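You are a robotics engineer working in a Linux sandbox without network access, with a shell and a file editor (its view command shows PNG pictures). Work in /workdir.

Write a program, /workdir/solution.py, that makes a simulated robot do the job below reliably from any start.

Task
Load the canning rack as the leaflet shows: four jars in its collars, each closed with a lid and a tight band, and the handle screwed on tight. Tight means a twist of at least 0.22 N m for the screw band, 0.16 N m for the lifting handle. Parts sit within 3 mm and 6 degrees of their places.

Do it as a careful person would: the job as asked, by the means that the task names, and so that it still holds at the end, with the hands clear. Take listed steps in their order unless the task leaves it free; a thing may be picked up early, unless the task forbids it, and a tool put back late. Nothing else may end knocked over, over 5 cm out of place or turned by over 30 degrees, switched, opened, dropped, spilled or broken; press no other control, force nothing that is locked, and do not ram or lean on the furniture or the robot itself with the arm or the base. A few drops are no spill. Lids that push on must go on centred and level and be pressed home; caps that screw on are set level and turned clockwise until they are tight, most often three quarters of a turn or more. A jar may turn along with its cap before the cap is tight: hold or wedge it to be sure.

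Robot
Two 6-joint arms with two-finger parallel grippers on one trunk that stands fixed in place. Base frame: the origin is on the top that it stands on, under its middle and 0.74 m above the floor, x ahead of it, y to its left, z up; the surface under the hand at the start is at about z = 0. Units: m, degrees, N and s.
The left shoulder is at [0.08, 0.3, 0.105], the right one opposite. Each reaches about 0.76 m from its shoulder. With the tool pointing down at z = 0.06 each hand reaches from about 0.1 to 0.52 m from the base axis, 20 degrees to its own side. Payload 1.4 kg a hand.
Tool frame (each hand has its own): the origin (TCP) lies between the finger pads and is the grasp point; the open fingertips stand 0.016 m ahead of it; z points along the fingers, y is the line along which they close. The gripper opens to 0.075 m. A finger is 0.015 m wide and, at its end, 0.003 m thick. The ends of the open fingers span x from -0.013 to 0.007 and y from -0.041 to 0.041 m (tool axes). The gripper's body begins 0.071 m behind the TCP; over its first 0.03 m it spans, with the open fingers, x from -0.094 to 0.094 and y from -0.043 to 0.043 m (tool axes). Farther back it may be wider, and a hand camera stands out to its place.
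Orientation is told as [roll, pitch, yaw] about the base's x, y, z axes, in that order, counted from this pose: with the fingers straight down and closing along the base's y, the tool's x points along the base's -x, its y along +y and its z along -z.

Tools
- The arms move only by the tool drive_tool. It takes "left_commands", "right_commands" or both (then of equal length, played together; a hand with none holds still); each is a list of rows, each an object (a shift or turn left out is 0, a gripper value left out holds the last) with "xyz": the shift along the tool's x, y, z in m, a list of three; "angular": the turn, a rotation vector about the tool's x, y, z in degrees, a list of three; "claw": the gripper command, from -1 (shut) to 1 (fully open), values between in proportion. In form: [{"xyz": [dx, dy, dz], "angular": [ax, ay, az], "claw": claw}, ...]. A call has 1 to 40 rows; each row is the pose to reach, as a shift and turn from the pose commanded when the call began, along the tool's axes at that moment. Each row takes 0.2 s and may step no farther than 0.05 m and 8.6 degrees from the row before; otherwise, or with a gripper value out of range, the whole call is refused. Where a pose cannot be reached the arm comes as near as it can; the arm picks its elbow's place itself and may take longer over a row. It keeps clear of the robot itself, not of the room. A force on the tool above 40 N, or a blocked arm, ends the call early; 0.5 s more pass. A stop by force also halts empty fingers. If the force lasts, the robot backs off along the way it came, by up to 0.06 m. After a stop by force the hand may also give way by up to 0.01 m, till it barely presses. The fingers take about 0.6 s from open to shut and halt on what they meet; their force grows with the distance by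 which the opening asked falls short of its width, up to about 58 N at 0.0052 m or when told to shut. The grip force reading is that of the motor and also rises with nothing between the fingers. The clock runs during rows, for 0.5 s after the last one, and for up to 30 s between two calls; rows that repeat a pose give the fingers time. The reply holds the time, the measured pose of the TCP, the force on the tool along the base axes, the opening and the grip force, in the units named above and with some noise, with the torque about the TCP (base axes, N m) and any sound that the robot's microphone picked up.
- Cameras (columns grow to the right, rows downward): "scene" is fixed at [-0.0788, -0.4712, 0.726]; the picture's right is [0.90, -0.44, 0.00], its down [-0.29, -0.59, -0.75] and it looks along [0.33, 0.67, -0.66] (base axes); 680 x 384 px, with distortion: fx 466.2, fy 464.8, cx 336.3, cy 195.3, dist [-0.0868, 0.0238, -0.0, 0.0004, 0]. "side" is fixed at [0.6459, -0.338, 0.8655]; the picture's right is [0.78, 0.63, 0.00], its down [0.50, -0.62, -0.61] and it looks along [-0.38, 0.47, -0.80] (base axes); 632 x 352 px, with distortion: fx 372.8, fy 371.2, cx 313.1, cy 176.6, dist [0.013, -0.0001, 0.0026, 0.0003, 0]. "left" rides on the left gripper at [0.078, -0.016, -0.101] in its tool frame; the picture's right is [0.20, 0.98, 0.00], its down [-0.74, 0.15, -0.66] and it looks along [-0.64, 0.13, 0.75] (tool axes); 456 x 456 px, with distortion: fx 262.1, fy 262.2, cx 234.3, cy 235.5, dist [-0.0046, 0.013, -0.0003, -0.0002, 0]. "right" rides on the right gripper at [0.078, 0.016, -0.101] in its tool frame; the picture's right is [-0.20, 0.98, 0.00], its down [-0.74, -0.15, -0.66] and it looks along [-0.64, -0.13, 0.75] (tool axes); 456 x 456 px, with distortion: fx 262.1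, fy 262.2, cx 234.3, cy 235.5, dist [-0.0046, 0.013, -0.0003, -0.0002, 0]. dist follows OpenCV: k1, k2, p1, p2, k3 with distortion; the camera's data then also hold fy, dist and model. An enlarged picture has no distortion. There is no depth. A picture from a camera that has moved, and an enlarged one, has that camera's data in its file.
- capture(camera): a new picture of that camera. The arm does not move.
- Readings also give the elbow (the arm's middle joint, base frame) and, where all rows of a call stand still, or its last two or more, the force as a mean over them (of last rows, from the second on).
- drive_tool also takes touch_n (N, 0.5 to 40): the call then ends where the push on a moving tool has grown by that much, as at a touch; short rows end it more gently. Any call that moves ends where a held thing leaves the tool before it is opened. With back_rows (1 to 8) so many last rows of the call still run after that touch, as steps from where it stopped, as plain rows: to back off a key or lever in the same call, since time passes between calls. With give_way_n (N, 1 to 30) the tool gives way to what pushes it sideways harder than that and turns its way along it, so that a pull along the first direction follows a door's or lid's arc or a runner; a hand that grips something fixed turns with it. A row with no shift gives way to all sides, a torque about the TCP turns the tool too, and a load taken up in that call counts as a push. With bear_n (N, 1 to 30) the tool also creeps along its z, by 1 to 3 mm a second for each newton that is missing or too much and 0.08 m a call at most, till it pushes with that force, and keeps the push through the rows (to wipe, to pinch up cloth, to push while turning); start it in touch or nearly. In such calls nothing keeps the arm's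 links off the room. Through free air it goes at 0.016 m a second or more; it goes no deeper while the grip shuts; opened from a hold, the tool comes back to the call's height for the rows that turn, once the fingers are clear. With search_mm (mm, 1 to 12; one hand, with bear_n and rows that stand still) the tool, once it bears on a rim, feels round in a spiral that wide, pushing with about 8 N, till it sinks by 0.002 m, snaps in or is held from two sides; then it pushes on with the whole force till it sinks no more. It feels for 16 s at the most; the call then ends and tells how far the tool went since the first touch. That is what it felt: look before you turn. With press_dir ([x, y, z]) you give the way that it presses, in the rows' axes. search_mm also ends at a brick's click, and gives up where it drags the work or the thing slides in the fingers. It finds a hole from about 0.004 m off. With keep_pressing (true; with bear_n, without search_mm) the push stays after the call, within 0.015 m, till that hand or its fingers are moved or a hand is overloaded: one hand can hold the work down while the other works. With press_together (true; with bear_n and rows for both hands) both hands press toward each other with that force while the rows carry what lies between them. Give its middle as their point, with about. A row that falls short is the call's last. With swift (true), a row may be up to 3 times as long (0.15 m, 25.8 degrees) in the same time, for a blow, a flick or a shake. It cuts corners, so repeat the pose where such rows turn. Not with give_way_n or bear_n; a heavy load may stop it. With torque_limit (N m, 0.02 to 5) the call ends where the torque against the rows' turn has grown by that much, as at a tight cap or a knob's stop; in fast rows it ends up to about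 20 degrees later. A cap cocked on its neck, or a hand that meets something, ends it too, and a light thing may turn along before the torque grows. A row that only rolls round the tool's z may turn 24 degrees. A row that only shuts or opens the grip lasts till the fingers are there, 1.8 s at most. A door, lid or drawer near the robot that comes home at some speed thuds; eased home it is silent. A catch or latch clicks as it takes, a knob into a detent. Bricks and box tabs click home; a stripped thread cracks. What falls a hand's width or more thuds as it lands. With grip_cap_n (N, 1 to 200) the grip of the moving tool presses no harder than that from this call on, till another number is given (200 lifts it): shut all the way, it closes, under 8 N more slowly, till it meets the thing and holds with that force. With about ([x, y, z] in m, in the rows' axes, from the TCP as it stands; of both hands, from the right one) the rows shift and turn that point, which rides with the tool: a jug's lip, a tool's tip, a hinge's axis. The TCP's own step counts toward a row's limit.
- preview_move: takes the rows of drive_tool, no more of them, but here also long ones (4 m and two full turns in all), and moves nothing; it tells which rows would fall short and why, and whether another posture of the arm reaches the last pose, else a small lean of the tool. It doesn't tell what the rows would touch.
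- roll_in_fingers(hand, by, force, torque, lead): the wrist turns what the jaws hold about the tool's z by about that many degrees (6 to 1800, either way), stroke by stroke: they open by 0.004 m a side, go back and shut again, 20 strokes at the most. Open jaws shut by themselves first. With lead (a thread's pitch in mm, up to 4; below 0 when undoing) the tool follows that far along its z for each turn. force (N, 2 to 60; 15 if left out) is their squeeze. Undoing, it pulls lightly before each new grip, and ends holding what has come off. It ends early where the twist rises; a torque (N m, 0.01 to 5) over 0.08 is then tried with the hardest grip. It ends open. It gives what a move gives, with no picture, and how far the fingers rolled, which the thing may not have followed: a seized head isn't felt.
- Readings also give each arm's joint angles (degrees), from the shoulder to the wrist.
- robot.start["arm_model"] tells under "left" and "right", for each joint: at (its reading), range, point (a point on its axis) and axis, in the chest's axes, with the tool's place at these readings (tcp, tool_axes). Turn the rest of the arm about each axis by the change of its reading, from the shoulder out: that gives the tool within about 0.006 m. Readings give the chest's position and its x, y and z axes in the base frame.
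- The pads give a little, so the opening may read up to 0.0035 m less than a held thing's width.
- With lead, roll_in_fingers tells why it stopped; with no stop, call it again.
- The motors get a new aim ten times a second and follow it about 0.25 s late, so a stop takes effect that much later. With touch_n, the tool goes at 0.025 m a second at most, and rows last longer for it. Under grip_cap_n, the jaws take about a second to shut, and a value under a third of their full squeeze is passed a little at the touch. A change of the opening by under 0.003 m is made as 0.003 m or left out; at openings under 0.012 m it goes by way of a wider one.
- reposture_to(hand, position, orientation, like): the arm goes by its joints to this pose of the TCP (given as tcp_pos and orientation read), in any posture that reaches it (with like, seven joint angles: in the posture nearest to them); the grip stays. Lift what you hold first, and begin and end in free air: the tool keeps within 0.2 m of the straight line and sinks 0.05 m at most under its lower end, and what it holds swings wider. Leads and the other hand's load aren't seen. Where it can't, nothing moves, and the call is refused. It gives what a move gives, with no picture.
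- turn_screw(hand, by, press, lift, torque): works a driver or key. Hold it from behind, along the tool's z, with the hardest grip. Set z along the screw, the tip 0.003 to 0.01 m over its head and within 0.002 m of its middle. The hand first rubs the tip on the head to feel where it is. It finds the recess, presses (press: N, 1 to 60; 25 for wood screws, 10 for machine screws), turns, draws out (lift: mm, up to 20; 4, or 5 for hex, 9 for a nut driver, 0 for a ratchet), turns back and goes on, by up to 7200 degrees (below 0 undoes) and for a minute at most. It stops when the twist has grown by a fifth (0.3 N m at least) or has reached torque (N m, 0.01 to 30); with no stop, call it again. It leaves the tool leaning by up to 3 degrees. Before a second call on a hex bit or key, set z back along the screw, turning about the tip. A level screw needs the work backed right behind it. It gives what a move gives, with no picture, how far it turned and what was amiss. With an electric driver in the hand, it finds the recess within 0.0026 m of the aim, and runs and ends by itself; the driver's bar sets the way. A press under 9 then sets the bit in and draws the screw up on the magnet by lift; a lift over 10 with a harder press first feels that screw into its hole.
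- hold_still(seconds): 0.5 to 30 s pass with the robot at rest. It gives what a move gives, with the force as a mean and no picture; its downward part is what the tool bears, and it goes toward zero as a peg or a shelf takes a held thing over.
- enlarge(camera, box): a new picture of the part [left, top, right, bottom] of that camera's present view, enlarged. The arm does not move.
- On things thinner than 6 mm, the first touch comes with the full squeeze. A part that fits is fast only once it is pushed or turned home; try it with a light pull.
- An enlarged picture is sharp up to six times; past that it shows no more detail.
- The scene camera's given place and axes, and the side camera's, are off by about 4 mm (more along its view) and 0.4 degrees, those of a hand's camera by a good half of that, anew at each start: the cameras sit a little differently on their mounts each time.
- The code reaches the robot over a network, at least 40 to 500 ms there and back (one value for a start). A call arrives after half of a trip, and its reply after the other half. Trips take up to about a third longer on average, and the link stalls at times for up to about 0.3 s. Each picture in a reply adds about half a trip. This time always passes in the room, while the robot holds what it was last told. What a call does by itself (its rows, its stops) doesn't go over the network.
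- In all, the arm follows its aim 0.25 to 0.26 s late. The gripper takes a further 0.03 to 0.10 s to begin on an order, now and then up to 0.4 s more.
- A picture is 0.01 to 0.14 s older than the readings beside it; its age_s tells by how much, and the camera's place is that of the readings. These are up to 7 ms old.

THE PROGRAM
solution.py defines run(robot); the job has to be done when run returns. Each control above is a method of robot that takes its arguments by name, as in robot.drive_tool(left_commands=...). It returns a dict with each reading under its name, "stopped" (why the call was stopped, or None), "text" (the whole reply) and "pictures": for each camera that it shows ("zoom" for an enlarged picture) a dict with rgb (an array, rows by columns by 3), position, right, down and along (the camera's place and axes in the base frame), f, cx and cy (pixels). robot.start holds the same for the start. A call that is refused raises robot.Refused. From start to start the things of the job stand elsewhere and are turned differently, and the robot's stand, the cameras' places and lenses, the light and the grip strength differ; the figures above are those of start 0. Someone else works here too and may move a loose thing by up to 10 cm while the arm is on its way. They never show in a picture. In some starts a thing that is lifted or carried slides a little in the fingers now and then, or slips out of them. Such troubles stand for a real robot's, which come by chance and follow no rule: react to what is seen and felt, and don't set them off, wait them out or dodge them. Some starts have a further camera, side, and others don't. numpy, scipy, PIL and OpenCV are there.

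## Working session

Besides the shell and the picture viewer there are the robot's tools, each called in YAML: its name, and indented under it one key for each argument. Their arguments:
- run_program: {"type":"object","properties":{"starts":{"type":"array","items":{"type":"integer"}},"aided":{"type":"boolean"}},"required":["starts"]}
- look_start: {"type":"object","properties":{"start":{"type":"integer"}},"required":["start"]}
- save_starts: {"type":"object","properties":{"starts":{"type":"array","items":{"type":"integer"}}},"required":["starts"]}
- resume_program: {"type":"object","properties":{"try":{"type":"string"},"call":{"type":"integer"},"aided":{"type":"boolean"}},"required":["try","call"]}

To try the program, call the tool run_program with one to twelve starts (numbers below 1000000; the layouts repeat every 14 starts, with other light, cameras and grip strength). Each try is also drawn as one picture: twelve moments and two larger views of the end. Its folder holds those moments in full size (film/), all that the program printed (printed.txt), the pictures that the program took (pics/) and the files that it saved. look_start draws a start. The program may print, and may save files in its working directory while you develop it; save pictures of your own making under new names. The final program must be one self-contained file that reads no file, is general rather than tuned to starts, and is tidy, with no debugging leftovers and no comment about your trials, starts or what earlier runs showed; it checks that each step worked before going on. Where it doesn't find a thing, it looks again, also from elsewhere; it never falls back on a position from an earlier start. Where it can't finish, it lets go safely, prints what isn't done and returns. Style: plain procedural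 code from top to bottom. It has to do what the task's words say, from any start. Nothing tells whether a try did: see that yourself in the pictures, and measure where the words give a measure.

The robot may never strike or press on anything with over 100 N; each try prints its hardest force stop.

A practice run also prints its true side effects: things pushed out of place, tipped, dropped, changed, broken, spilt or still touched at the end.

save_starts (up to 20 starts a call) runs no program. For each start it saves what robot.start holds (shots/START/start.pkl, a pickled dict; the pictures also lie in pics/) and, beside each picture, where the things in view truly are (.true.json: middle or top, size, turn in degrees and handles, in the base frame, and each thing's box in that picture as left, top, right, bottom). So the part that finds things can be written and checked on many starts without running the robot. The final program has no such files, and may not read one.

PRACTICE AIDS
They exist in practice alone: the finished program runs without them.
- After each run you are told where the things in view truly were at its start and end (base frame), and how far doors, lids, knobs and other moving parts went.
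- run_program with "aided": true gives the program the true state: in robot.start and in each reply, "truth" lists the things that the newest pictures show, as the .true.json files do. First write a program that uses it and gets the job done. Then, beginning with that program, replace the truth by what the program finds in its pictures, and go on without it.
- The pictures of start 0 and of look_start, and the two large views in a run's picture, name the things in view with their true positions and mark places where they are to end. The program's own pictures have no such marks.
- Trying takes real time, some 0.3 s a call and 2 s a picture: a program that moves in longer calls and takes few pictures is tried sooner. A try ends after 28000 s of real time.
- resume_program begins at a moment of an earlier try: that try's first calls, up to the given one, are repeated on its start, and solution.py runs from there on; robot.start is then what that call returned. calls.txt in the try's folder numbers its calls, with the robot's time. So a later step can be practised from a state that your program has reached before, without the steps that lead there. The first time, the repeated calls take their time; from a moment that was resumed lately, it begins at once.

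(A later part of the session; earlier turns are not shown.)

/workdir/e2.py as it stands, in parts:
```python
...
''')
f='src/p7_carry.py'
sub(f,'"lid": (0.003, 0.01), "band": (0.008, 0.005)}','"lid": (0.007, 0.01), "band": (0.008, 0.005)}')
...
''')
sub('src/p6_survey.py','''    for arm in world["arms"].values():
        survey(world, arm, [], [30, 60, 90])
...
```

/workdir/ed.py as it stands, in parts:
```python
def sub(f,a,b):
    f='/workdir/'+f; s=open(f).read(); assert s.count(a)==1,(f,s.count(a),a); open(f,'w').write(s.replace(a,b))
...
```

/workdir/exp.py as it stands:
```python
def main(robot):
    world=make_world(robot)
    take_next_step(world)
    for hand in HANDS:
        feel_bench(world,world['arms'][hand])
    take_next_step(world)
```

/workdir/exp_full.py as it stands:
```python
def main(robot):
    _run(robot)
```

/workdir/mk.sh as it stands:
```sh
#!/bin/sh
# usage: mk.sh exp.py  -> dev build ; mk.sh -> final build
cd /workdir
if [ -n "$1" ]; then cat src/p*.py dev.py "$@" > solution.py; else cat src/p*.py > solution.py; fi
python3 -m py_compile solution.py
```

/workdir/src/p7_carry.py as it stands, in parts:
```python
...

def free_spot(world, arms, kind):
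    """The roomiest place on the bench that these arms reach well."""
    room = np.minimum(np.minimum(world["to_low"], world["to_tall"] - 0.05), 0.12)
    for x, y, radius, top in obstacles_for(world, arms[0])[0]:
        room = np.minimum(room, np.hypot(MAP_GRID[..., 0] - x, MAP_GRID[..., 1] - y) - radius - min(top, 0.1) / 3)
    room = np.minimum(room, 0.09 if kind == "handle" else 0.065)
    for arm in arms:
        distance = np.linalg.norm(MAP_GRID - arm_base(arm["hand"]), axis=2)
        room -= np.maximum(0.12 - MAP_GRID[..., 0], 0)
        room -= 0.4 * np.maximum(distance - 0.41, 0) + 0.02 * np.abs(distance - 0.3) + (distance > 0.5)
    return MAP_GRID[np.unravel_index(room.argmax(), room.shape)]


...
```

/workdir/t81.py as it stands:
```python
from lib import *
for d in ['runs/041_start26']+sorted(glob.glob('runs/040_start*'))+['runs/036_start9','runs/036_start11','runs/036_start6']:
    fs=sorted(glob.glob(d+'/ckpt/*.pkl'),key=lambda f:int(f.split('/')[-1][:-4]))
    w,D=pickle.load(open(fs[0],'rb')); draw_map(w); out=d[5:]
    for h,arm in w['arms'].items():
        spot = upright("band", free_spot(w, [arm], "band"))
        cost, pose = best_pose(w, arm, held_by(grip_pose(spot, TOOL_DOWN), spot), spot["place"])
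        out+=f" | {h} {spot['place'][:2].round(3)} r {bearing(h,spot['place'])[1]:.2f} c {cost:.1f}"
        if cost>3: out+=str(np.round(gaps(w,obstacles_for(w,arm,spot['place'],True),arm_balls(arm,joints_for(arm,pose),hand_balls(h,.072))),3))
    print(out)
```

```bash
cd /workdir; cat src/p0_head.py src/p3_motion.py; cat dev.py
```

```text
"""Loads the canning rack as its leaflet shows: jars, lids, screw bands, then the lifting handle.

Units are metres and radians unless a name says otherwise. A pose is a pair (position, axes), the
axes being the columns of a rotation matrix. "Read" poses are those that the motors report; all
others are true poses, got from the read ones through a calibration on the rack's hole pattern.
"""
from itertools import combinations, product

import cv2
import numpy as np
from scipy import ndimage
from scipy.optimize import least_squares, linear_sum_assignment
from scipy.spatial import cKDTree
from scipy.spatial.transform import Rotation

# The robot.
HANDS = ("left", "right")
SIDE = {"left": 1, "right": -1}
BASE_X, BASE_Y = 0.06, 0.3
SHOULDER_OUT, SHOULDER_UP = 0.02, 0.105
UPPER_ARM, FOREARM, WRIST_LINK = 0.264, 0.25224, 0.0741
ELBOW_KINK = np.arctan2(0.06, 0.245)
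WRIST_TO_TCP = np.array([0.044, 0.0, 0.1662])
JOINT_LOW = np.radians([-140, -42, 2, -88, -88, -118])  # a shoulder folded farther back falls over in its play
JOINT_HIGH = np.radians([140, 118, 175, 88, 88, 118])
JOINT_STIFFNESS = np.array([160, 200, 160, 14, 12, 8.0])
SAG = np.radians([0, 1.3, 0.3, 0, 0, 0])  # how far each joint gives unread, per metre of reach
TOOL_DOWN = np.diag([-1.0, 1.0, -1.0])
CAMERA_PLACE = np.array([0.0782, -0.0162, -0.1006])
CAMERA_RIGHT = np.array([0.203, 0.9792, 0.0])
CAMERA_ALONG = np.array([-0.6425, 0.1331, 0.7546])
OPENING = 0.075
FEET = np.array([[BASE_X, side * BASE_Y + y, 0, 0.06] for side in (-1, 1) for y in (-0.07, 0, 0.07)])  # balls
UP = np.array([0.0, 0.0, 1.0])
FINGER_CORNERS = np.array([[x, y, z] for x, thick, z in (
    (0.007, 0.003, 0.016), (-0.008, 0.003, 0.016), (0.007, 0.031, -0.06), (-0.096, 0.031, -0.058)) for y in (0, thick)])

# The rack and its parts.
HOLE_PITCH, HOLE_ROWS = 0.01262, 12
PLATE_TOP, PLATE_HALF = 0.005, 0.085
COLLAR_OFFSET, COLLAR_INNER, COLLAR_OUTER, COLLAR_TOP = 0.0458, 0.0285, 0.031, 0.0245
BOSS_RADIUS, STUD_TOP = 0.01, 0.023
PEDESTAL_TOP = 0.024
RADIUS = {"collar": 0.033, "jar": 0.028, "lid": 0.0235, "band": 0.027, "fallen jar": 0.04}
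HEIGHT = {"collar": 0.025, "jar": 0.064, "lid": 0.004, "band": 0.014, "fallen jar": 0.028}  # over the foot's middle
LENGTH = {"handle": 0.11, "fallen jar": 0.064}  # of the things that lie
SEAT = {"collar": 0.0, "jar": 0.004, "lid": 0.066, "band": 0.057, "handle": 0.012}  # height of the foot when in place
THREAD_TRAVEL = 0.005
LEAST_SCORE = {"jar": 0.3, "lid": 0.45, "band": 0.4, "handle": 0.33, "fallen jar": 0.35}

# How each part is held: how high up on it, how far ahead of the TCP, the opening beforehand, force, width.
GRIPS = {"jar": {"height": 0.04, "ahead": 0.005, "opening": 0.075, "force": 25, "width": 0.0555},
         "lid": {"height": 0.002, "ahead": 0.0105, "opening": 0.066, "force": 12, "width": 0.0455},
         "band": {"height": 0.007, "ahead": 0.0095, "opening": 0.072, "force": 25, "width": 0.053},
         "handle": {"height": 0.037, "ahead": 0.006, "opening": 0.03, "force": 30, "width": 0.009},
         "knob": {"height": 0.097, "ahead": 0.001, "opening": 0.056, "force": 30, "width": 0.029}}
GRIPS["fallen jar"] = GRIPS["jar"]
HANDLE_LENGTH, KNOB_MIDDLE, KNOB_RADIUS = LENGTH["handle"], 0.013, 0.015

# Each part is round about an axis. Its rims: height, radius, and the range of the cosine to the line of
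# sight within which the rim shows. Its flanks: height and radius at both ends.
RIMS = {"jar": [(0.059, 0.0203, -0.3, 1), (0.064, 0.02, -1, 0), (0.064, 0.0235, -0.3, 1), (0.001, 0.0275, -1, -0.3),
                (0.005, 0.0255, -1, -0.2), (0.0575, 0.0203, -1, -0.3)],
        "fallen jar": [(0.001, 0.0275, -1, 0.3), (0.005, 0.0255, -1, 0), (0.064, 0.0235, -1, 0.3), (0.0575, 0.0215, -1, 0)],
        "lid": [(0.0033, 0.0235, -1, 1), (0.0043, 0.0097, -1, 1)],
        "band": [(0.014, 0.0188, -1, 1), (0.014, 0.0259, -1, 1), (0.0, 0.027, -1, -0.3)],
        "collar": [(COLLAR_TOP, COLLAR_INNER, -1, 1), (COLLAR_TOP, COLLAR_OUTER, -1, 1)],
        "handle": [(0.0, 0.009, -1, 0), (0.014, 0.009, -1, 0), (0.11, 0.008, -1, 0)],
        "knob": [(0.0905, 0.0147, -1, 0), (0.103, 0.0147, 0, 1), (0.11, 0.0093, -1, 1)],
        "socket": [(0.0, 0.009, -1, 0), (0.014, 0.009, -1, 0.6), (0.014, 0.005, -1, 0)]}
FLANKS = {"jar": [(0.006, 0.028, 0.046, 0.028), (0.008, 0.0255, 0.045, 0.0255), (0.049, 0.025, 0.054, 0.0215)],
          "socket": [(0.001, 0.009, 0.013, 0.009), (0.018, 0.005, 0.05, 0.005)],
          "handle": [(0.001, 0.009, 0.013, 0.009), (0.018, 0.005, 0.08, 0.005), (0.085, 0.009, 0.0905, 0.0147),
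                     (0.0915, 0.0147, 0.1025, 0.0147), (0.1035, 0.0147, 0.109, 0.009)]}
FLANKS["fallen jar"] = FLANKS["jar"]


# ---------------------------------------------------------------- moving and looking

def make_arms(robot):
    """Each arm's state; the latest reply is shared between them."""
    reply = dict(robot.start)
    views = {hand: make_view(robot.start["pictures"][hand], None) for hand in HANDS}
    return {hand: {"robot": robot, "hand": hand, "errors": np.zeros(17), "reply": reply, "lens": view["lens"],
                   "pixels": np.array(view["rgb"].shape[1::-1]), "held": None} for hand, view in views.items()}


def reading(arm, name):
    return arm["reply"][arm["hand"] + "_" + name]


def tcp_pose(arm):
    return true_pose(arm["hand"], arm["errors"], read_pose(arm["reply"], arm["hand"]))


def joints_now(arm):
    return inverse(arm["hand"], read_pose(arm["reply"], arm["hand"]))


def reaches(arm, pose, room=0.02):
    return joint_room(joints_for(arm, pose)) > room


def within_reach(arm, pose):
    """The pose, shifted toward the middle of the arm's range by as much as it needs."""
    direction, distance = bearing(arm["hand"], pose[0])
    step = 0.005 * np.sign(0.28 - distance) * np.array([np.cos(direction), np.sin(direction), 0])
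    shifted = [(pose[0] + count * step, pose[1]) for count in range(int(abs(0.28 - distance) / 0.005) + 1)]
    return next((each for each in shifted if reaches(arm, each, 0.05)), shifted[-1])


def drive(arm, rows, **options):
    arm["reply"].update(arm["robot"].drive_tool(**{arm["hand"] + "_commands": rows}, **options))
    return arm["reply"]["stopped"]


def row_to(start, pose):
    """The drive_tool row that leads from one pose to another."""
    return {"xyz": ((pose[0] - start[0]) @ start[1]).tolist(),
            "angular": np.degrees(turn_between(start[1], pose[1]) @ start[1]).tolist()}


def joint_path(corners, step=np.radians(2)):
    path = [corners[0]]
    for a, b in zip(corners, corners[1:]):
        path.extend(np.linspace(a, b, int(np.abs(b - a).max() / step) + 2)[1:])


def follow(arm, corners, stride=0.04, claw=None, **options):
    """Move through these joint angles, easing in and out. Returns why it stopped, or None."""
    path = joint_path([joints_now(arm)] + list(corners))
    poses = [forward(arm["hand"], q) for q in path]
    steps = [max(np.linalg.norm(b[0] - a[0]) / stride, np.linalg.norm(turn_between(a[1], b[1])) / np.radians(7.8))
             for a, b in zip(poses, poses[1:])]
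    progress = np.r_[0, np.cumsum(steps)]
    ease = min(0.5, progress[-1] / 3)
    marks = np.r_[np.linspace(ease, progress[-1] - ease, int(progress[-1] - 2 * ease) + 2), progress[-1]]
    poses = [forward(arm["hand"], [np.interp(mark, progress, angle) for angle in path.T]) for mark in marks]
    start = forward(arm["hand"], path[0])
    while poses:
        batch, poses = poses[:40], poses[40:]
        rows = [row_to(start, pose) for pose in batch]
        stopped = drive(arm, rows if claw is None else [{**row, "claw": claw} for row in rows], **options)
        if stopped:
            return stopped
        start = batch[-1]
    return None


def slide(arm, pose, stride=0.02, **options):
    """Move in a straight line to a pose near by. Returns why it stopped, or None."""
    start = tcp_pose(arm)
    spin = turn_between(start[1], pose[1])
    parts = np.linspace(0, 1, int(np.linalg.norm(pose[0] - start[0]) / 0.02) + 2)[1:]
    corners = [joints_for(arm, (start[0] + part * (pose[0] - start[0]), turn(part * spin) @ start[1])) for part in parts]
    return follow(arm, corners, stride, **options)


def settle(arm, pose, within=0.0007, tries=4):
    """Work the joints' friction out until the TCP rests at the pose or is stopped; returns the distance left."""
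    aim, stopped = forward(arm["hand"], joints_for(arm, pose)), None
    for attempt in range(tries + 1):
        now = read_pose(arm["reply"], arm["hand"])
        gap, twist = np.linalg.norm(aim[0] - now[0]), np.linalg.norm(turn_between(now[1], aim[1]))
        if stopped or attempt == tries or (gap < within and twist < np.radians(0.6)):
            return gap
        if gap > 0.01 or twist > np.radians(4):
            stopped = slide(arm, pose)
        else:
            part = 1 if gap > 0.0025 else 0.7
            stopped = drive(arm, [{name: [part * each for each in values] for name, values in row_to(now, aim).items()}] * 2)


def creep(arm, pose, way, beyond, close=0.005):
    """Move gently in the direction way to a pose and that far beyond, or to a touch. Returns the distance left.

    The joints' friction can feel like a touch, so an early one is tried again, and more firmly unless it is close.
    """
    left, force = np.inf, 6
    for _ in range(4):
        stopped = slide(arm, (pose[0] + beyond * way, pose[1]), touch_n=force)
        before, left = left, (pose[0] - tcp_pose(arm)[0]) @ way
        if not stopped or left < 0.002 or (left < close and before - left < 0.0007):
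            break
        force += 5 * bool(left >= close)
    return left


def claw_for(opening):
    return float(np.clip(2 * opening / OPENING - 1, -1, 1))


def set_fingers(arm, opening, **options):
    drive(arm, [{"claw": claw_for(opening)}] * 2, **options)


def camera_pose(arm):
    return compose(tcp_pose(arm), camera_mount(arm["hand"], arm["errors"]))


def look(arm, box=None):
    """A new view from the hand's camera, of the whole picture or of an enlarged box."""
    robot, hand = arm["robot"], arm["hand"]
    if box is None:
        picture = robot.capture(camera=hand)["pictures"][hand]
    else:
        picture = robot.enlarge(camera=hand, box=[int(value) for value in box])["pictures"]["zoom"]
    return {**make_view(picture, camera_pose(arm)), "hand": hand, "read": read_pose(arm["reply"], hand),
            "opening": reading(arm, "gripper_width"), "held": arm["held"]}


def look_at(arm, point, half):
    """An enlarged view of what lies within half of a point."""
    whole = {"lens": arm["lens"], "dist": np.zeros(5), "pose": camera_pose(arm)}
    size = np.clip(arm["lens"][0, 0] * half / (np.asarray(point) - whole["pose"][0]).dot(whole["pose"][1][:, 2]), 40, 220)
    middle = np.clip(project(whole, point), size, arm["pixels"] - size)
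    return look(arm, np.r_[middle - size, middle + size])


def looking_pose(arm, point, height, lean, twist=0.0, off=np.radians(20)):
    """The pose at this height from which the camera has the point that far off the fingers' direction."""
    axes = tool_axes(bearing(arm["hand"], point)[0], lean) @ turn(UP * twist)
    sight, camera = axes @ [-np.sin(off), 0, np.cos(off)], axes @ (CAMERA_PLACE * [1, 0, 1])
    return point - camera + sight * (height + camera[2] - point[2]) / sight[2], axes


# ================================================================ DEV ONLY
import pickle, time, os, traceback
np.set_printoptions(suppress=True,linewidth=250,precision=1)
_LOG=open('log.txt','a'); _ALL=open('all.txt','a'); D_ARMS={}
D={'calls':0,'truth':[],'T':None,'t':0,'depth':0,'n':0}
NAMES={'jar':'currant jelly jar','fallen jar':'currant jelly jar','lid':'sealing lid','band':'screw band','handle':'lifting handle','rack':'canning rack'}
def log(*a):
    print(f"[{D['calls']:4d} {D['t']:6.1f}]"+'  '*D['depth'],*a,file=_LOG,flush=True)
def mm(p): return np.round(np.asarray(p,float)*1000,1)
class Spy:
    def __init__(s,robot): s.r=robot; s.start=robot.start; s.Refused=robot.Refused
    def __getattr__(s,n):
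        f=getattr(s.r,n)
        def g(**k):
            D['calls']+=1
            if D['t']>D.get('limit',2600): raise KeyboardInterrupt('too long')
            r=f(**k)
            if r.get('truth') and n in('capture','enlarge'): D['truth']=r['truth']
            if 'time_s' in r: D['t']=r['time_s']
            if r.get('stopped') and not ('touch_n' in k and 'changed by as much' in r['stopped']): log('   STOP',{a:b for a,b in k.items() if 'commands' not in a and a!='press_dir'},r['stopped'][:150])
            if n=='drive_tool':
                for h in HANDS:
                    if h+'_commands' in k:
                        p=tcp_pose({**D_ARMS[h],'reply':r}) if h in D_ARMS else read_pose(r,h)
                        D.setdefault('mz',[]).append(r[h+'_moment'][2]); D['mz']=D['mz'][-9:]
                        head=r['text'].split('time_s')[0].replace('\n',' ')
                        print(f"[{D['calls']:4d} {D['t']:6.1f}]",h[0],len(k[h+'_commands']),mm(k[h+'_commands'][-1].get('xyz',[0,0,0])),'->',mm(p[0]),r[h+'_orientation'],'F',r[h+'_contact_force'],'M',r[h+'_moment'],'w',r[h+'_gripper_width'],{a:b for a,b in k.items() if 'commands' not in a and a!='press_dir'},head[:400],file=_ALL,flush=True)
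            snd=[(a,b) for a,b in r.items() if 'sound' in a and b]
            if snd: log('   SOUND',snd)
            return r
        return g
def tnear(kind,p):
    c=[t for t in D['truth'] if t['name']==NAMES[kind]]
    if not c or D['T'] is None: return None
    for t in c: t['c']=D['T'][0]+D['T'][1]@np.array(t['centre'])
    return min(c,key=lambda t:np.linalg.norm(t['c']-p))
def centre_of(part):
    k=part['kind']; return part['place']+part['axis']*(LENGTH.get(k) or HEIGHT.get(k,0))/2
def desc(part):
    if part is None: return 'None'
    part={**part,'kind':{'knob':'handle','socket':'handle'}.get(part['kind'],part['kind'])}
    c=centre_of(part); t=tnear(part['kind'],c) if part['kind'] in NAMES else None
    s=f"{part['kind']}@{mm(part['place'])} sc {part.get('score',0):.2f}"
    if part['axis'][2]<0.9999: s+=f" ax {np.round(part['axis'],3).tolist()}"
    if part['kind']=='stud':
        t=tnear('rack',c); return s+(f" err {mm(c-t['c'])[:2]}" if t else '')
    if t: s+=f" err {mm(c-t['c'])} tilt {t['tilt']} yaw {t['yaw']}"
    return s
def pdesc(arm,pose):
    return f"{arm['hand'][0]} {mm(pose[0])} q {np.round(np.degrees(joints_for(arm,pose)))} lean {np.degrees(np.arccos(np.clip(-pose[1][2,2],-1,1))):.0f}"
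def status(arm,tag=''):
    log(tag,pdesc(arm,tcp_pose(arm)),'F',reading(arm,'contact_force'),'M',reading(arm,'moment'),'w',reading(arm,'gripper_width'),'g',reading(arm,'grasp_force'))
def keep(name,view,**kw):
    os.makedirs('views',exist_ok=True); D['n']+=1
    v={k:x for k,x in view.items() if k not in('edges','mask')}; v['rgb']=v['rgb'].astype(np.uint8); v.update(kw); v['truth']=D['truth']; v['T']=D['T']
    pickle.dump(v,open(f"views/{D['calls']:04d}_{name}.pkl",'wb'))
def checkpoint(world):
    w={k:v for k,v in world.items() if k not in('arms','views')}; w['views']=[]
    w['arms']={h:{k:v for k,v in a.items() if k!='robot'} for h,a in world['arms'].items()}
    for k in('to_tall','to_low'): w[k]=w[k].astype(np.float32)
    os.makedirs('ckpt',exist_ok=True); pickle.dump((w,dict(D)),open(f"ckpt/{D['calls']}.pkl",'wb')); log('CKPT',D['calls'],world['load'])
def restore(robot,f):
    w,d=pickle.load(open(f,'rb')); D.update(d); D['depth']=0
    for a in w['arms'].values(): a['robot']=robot
    D_ARMS.update(w['arms'])
    return w
def wrap_fn(name,before=None,after=None):
    if name not in globals(): return
    f=globals()[name]
    def g(*a,**k):
        if before: before(*a,**k)
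        D['depth']+=1; t0=time.process_time()
        try: r=f(*a,**k)
        finally: D['depth']-=1
        D['cpu']=time.process_time()-t0
        if after: after(r,*a,**k)
        return r
    globals()[name]=g
def after_cal(r,world):
    rk=world['rack']; log('calibrated',r,mm(rk[0]),np.degrees(np.arctan2(rk[1][1,0],rk[1][0,0])))
    t=[t for t in D['truth'] if t['name']==NAMES['rack']]
    if t and r:
        t=t[0]; R=turn(UP*wrap(4*(np.arctan2(rk[1][1,0],rk[1][0,0])-np.radians(t['yaw'])))/4)
        R=np.eye(3) if np.abs(R[1,0])<0.012 else R
        D['T']=(rk[0]-R@at_height(t['centre'],0),R); log('frame',mm(D['T'][0]),np.degrees(R[1,0]))
def after_bear(r,world):
    for p in sorted(world['parts'],key=lambda p:p['kind']): log('  part',p['kind'],mm(p['place']),round(p['merit'],2))
wrap_fn('make_arms',None,lambda r,*a:D_ARMS.update(r))
wrap_fn('calibrate',None,after_cal)
wrap_fn('fit_errors',None,lambda r,s,k,*t:log('fit',list(s),mm(r[1][0]),round(r[2],2),[mm(e[8:14]).tolist() for e in r[0].values()] if len(s)==2 else ''))
wrap_fn('feel_bench',None,lambda r,w,a:log('feel_bench',a['hand'],r and mm(tip_height(true_pose(a['hand'],a['errors'],r),OPENING))))
wrap_fn('get_bearings',None,after_bear)
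wrap_fn('next_errand',lambda w,*a:checkpoint(w),lambda r,*a:log('errand',r[0]['kind'],mm(r[0]['place']),pdesc(r[1],r[2]),'slot',r[3],f"cpu {D['cpu']:.1f}"))
wrap_fn('pick_up',None,lambda r,w,arm,*a:status(arm,f'pick_up {r}'))
wrap_fn('put_in_slot',None,lambda r,w,arm,*a:log('put_in_slot',r))
wrap_fn('stand_up',lambda w,j:(checkpoint(w),log('stand_up',desc(j))))
wrap_fn('set_aside',lambda *a:log('set_aside'))
wrap_fn('let_slip',lambda w,arm:status(arm,'let_slip'))
wrap_fn('find_rack_again',lambda *a:log('find_rack_again'),lambda r,w,a:log('rack',mm(w['rack'][0])))
wrap_fn('track_rack',None,lambda r,w,v:log('track_rack',mm(w['rack'][0]),(lambda t:mm(w['rack'][0]-t['c'])[:2] if t else '')(tnear('rack',w['rack'][0]))))
wrap_fn('track_stud',None,lambda r,w,v:(log('track_stud',r,mm(w['rack'][0]),(lambda t:mm(w['rack'][0]-t['c'])[:2] if t else '')(tnear('rack',w['rack'][0]))),keep('stud',v,rack=w['rack'])))
wrap_fn('sits_on_stud',None,lambda r,*a:log('sits_on_stud',r,[(t['centre'],t['tilt']) for t in D['truth'] if 'lifting' in t['name'] or 'rack' in t['name']]))
wrap_fn('sits_in_slot',None,lambda r,*a:log('sits',r))
wrap_fn('measure_held',lambda arm:log('held',mm(arm['held']['place'])),lambda r,arm:log('held',mm(arm['held']['place'])))
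wrap_fn('lower',lambda arm,pose,*c:log('lower to',pdesc(arm,pose)),lambda r,arm,*a:status(arm,f'left {r*1000:.1f}'))
wrap_fn('settle',None,lambda r,arm,*a,**k:r>0.0012 and log('settle left',mm(r)))
wrap_fn('screw_band',lambda w,*a:checkpoint(w))
wrap_fn('turner_for',None,lambda r,*a:log('turner',r[0]['hand'],np.degrees(r[1:])))
wrap_fn('turn_about',None,lambda r,arm,*a,**k:status(arm,'turned'))
wrap_fn('wedge_and_turn',lambda *a:D.update(mz=[]),lambda r,arm,*a:status(arm,f'wedge {r} {D["mz"][2:6]}'))
wrap_fn('feel_home',None,lambda r,arm,*a:(status(arm,f'feel_home {r*1000:.1f}'),log(arm['reply']['text'][:400].replace('\n',' | ')) if D.get('text') else 0))
wrap_fn('mount_handle',lambda w:checkpoint(w))
wrap_fn('shaft_grip',None,lambda r,w,arm,h:log('shaft_grip',round(r[0],2),pdesc(arm,r[1]) if r[1] else None))
wrap_fn('meeting',None,lambda r,w,g,t:log('meeting',r and (pdesc(g,r[0]),pdesc(t,r[1])),f"cpu {D['cpu']:.1f}"))
wrap_fn('hand_over',None,lambda r,w,g,t:(status(t,f'hand_over {r}'),checkpoint(w)))
wrap_fn('put_on_stud',None,lambda r,w,a,*x:status(a,f'put_on_stud {r}'))
wrap_fn('screw_down',None,lambda r,a,*x:log('screwed down'))
_step=take_next_step
def take_next_step(world):
    try: _step(world)
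    except Exception: log(traceback.format_exc()[-600:]); raise
wrap_fn('loose_parts',lambda w,k,c:any(p['kind'].endswith(k) for p in w['parts']) or log('SEARCH',k))
def after_fit(r,view,part,*a,**k):
    if view['lens'][0,0]>290: log('fit',desc(r),'moved',mm(r['place']-part['place'])); keep('fit',view,guess=part,part=r)
wrap_fn('fit_part',None,after_fit)
wrap_fn('note_parts',None,lambda r,w,v:keep('note',v,parts=[dict(p) for p in w['parts']]) if D.get('notes') else None)
_run=run
def run(robot):
    try: main(Spy(robot))
    except (Exception,KeyboardInterrupt) as e:
        log(traceback.format_exc()[-1500:]); print('EXC',repr(e))
    log('END')
```

```bash
cd /workdir; cat ed.py; python3 t81.py; python3 - <<'E'
from ed import *
sub('src/p7_carry.py' if 'def free_spot' in open('src/p7_carry.py').read() else 'src/p6_survey.py','''    room = np.minimum(np.minimum(world["to_low"], world["to_tall"] - 0.05), 0.12)
''','''    room = np.minimum.reduce([world["to_low"], world["to_tall"] - 0.05, world["to_pot"] - 0.07])
''')
E
./mk.sh exp.py; python3 t81.py
```

```text
def sub(f,a,b):
    f='/workdir/'+f; s=open(f).read(); assert s.count(a)==1,(f,s.count(a),a); open(f,'w').write(s.replace(a,b))
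def between(f,a,b,new):
    f='/workdir/'+f; s=open(f).read(); i=s.index(a); j=s.index(b,i) if b else len(s); open(f,'w').write(s[:i]+new+s[j:])
041_start26 | left [0.24 0.54] r 0.30 c 0.0 | right [ 0.325 -0.44 ] r 0.30 c 3.2[0.028 0.023 0.002 0.156]
040_start14 | left [0.18  0.025] r 0.30 c 0.0 | right [ 0.36 -0.3 ] r 0.30 c 0.7
040_start15 | left [0.27  0.515] r 0.30 c 0.0 | right [ 0.245 -0.065] r 0.30 c 0.0
040_start16 | left [0.36 0.3 ] r 0.30 c 0.1 | right [ 0.18  -0.575] r 0.30 c 0.0
040_start17 | left [0.18  0.575] r 0.30 c 0.0 | right [ 0.365 -0.31 ] r 0.31 c 2.1
040_start18 | left [0.18  0.575] r 0.30 c 0.0 | right [ 0.345 -0.365] r 0.29 c 2.8
040_start19 | left [0.36 0.3 ] r 0.30 c 0.0 | right [ 0.18  -0.575] r 0.30 c 0.0
040_start20 | left [0.35  0.445] r 0.32 c 0.1 | right [ 0.32 -0.45] r 0.30 c 3.2[0.047 0.014 0.014 0.111]
040_start21 | left [0.18  0.575] r 0.30 c 0.0 | right [ 0.24 -0.06] r 0.30 c 0.0
040_start22 | left [0.18  0.575] r 0.30 c 0.0 | right [ 0.335 -0.42 ] r 0.30 c 0.0
040_start24 | left [0.355 0.245] r 0.30 c 0.2 | right [ 0.35  -0.355] r 0.30 c 0.0
040_start26 | left [0.24 0.54] r 0.30 c 0.0 | right [ 0.325 -0.44 ] r 0.30 c 3.6[0.028 0.02  0.    0.156]
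040_start27 | left [0.24 0.54] r 0.30 c 0.1 | right [ 0.21 -0.56] r 0.30 c 0.2
036_start9 | left [0.155 0.015] r 0.30 c 0.0 | right [ 0.3  -0.12] r 0.30 c 0.0
036_start11 | left [0.155 0.585] r 0.30 c 0.0 | right [ 0.355 -0.355] r 0.30 c 1.1
036_start6 | left [0.26  0.525] r 0.30 c 0.0 | right [ 0.32 -0.45] r 0.30 c 3.2[0.057 0.025 0.001 0.154]
041_start26 | left [0.24 0.54] r 0.30 c 0.0 | right [ 0.29 -0.46] r 0.28 c 0.1
040_start14 | left [0.18  0.025] r 0.30 c 0.0 | right [ 0.18  -0.025] r 0.30 c 0.0
040_start15 | left [0.27  0.515] r 0.30 c 0.0 | right [ 0.245 -0.065] r 0.30 c 0.0
040_start16 | left [0.35 0.36] r 0.30 c 0.2 | right [ 0.18  -0.575] r 0.30 c 0.0
040_start17 | left [0.18  0.575] r 0.30 c 0.0 | right [ 0.185 -0.065] r 0.27 c 0.0
040_start18 | left [0.18  0.575] r 0.30 c 0.0 | right [ 0.305 -0.365] r 0.25 c 0.5
040_start19 | left [0.36 0.3 ] r 0.30 c 0.0 | right [ 0.18  -0.575] r 0.30 c 0.0
040_start20 | left [0.35  0.445] r 0.32 c 0.1 | right [ 0.26 -0.07] r 0.30 c 0.0
040_start21 | left [0.18  0.575] r 0.30 c 0.0 | right [ 0.24 -0.06] r 0.30 c 0.0
040_start22 | left [0.18  0.575] r 0.30 c 0.0 | right [ 0.32 -0.45] r 0.30 c 0.1
040_start24 | left [0.315 0.195] r 0.28 c 0.0 | right [ 0.35  -0.355] r 0.30 c 0.0
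040_start26 | left [0.24 0.54] r 0.30 c 0.0 | right [ 0.29 -0.46] r 0.28 c 0.1
040_start27 | left [0.24 0.54] r 0.30 c 0.1 | right [ 0.21 -0.56] r 0.30 c 0.2
036_start9 | left [0.155 0.015] r 0.30 c 0.0 | right [ 0.3  -0.12] r 0.30 c 0.0
036_start11 | left [0.155 0.585] r 0.30 c 0.0 | right [ 0.31  -0.135] r 0.30 c 0.0
036_start6 | left [0.26  0.525] r 0.30 c 0.0 | right [ 0.26 -0.07] r 0.30 c 0.0
```

```bash
cd /workdir; cp exp_full.py exp.py; ./mk.sh exp.py; rm -rf tmp/src_042; cp -r src tmp/src_042
```

```text
(no output)
```

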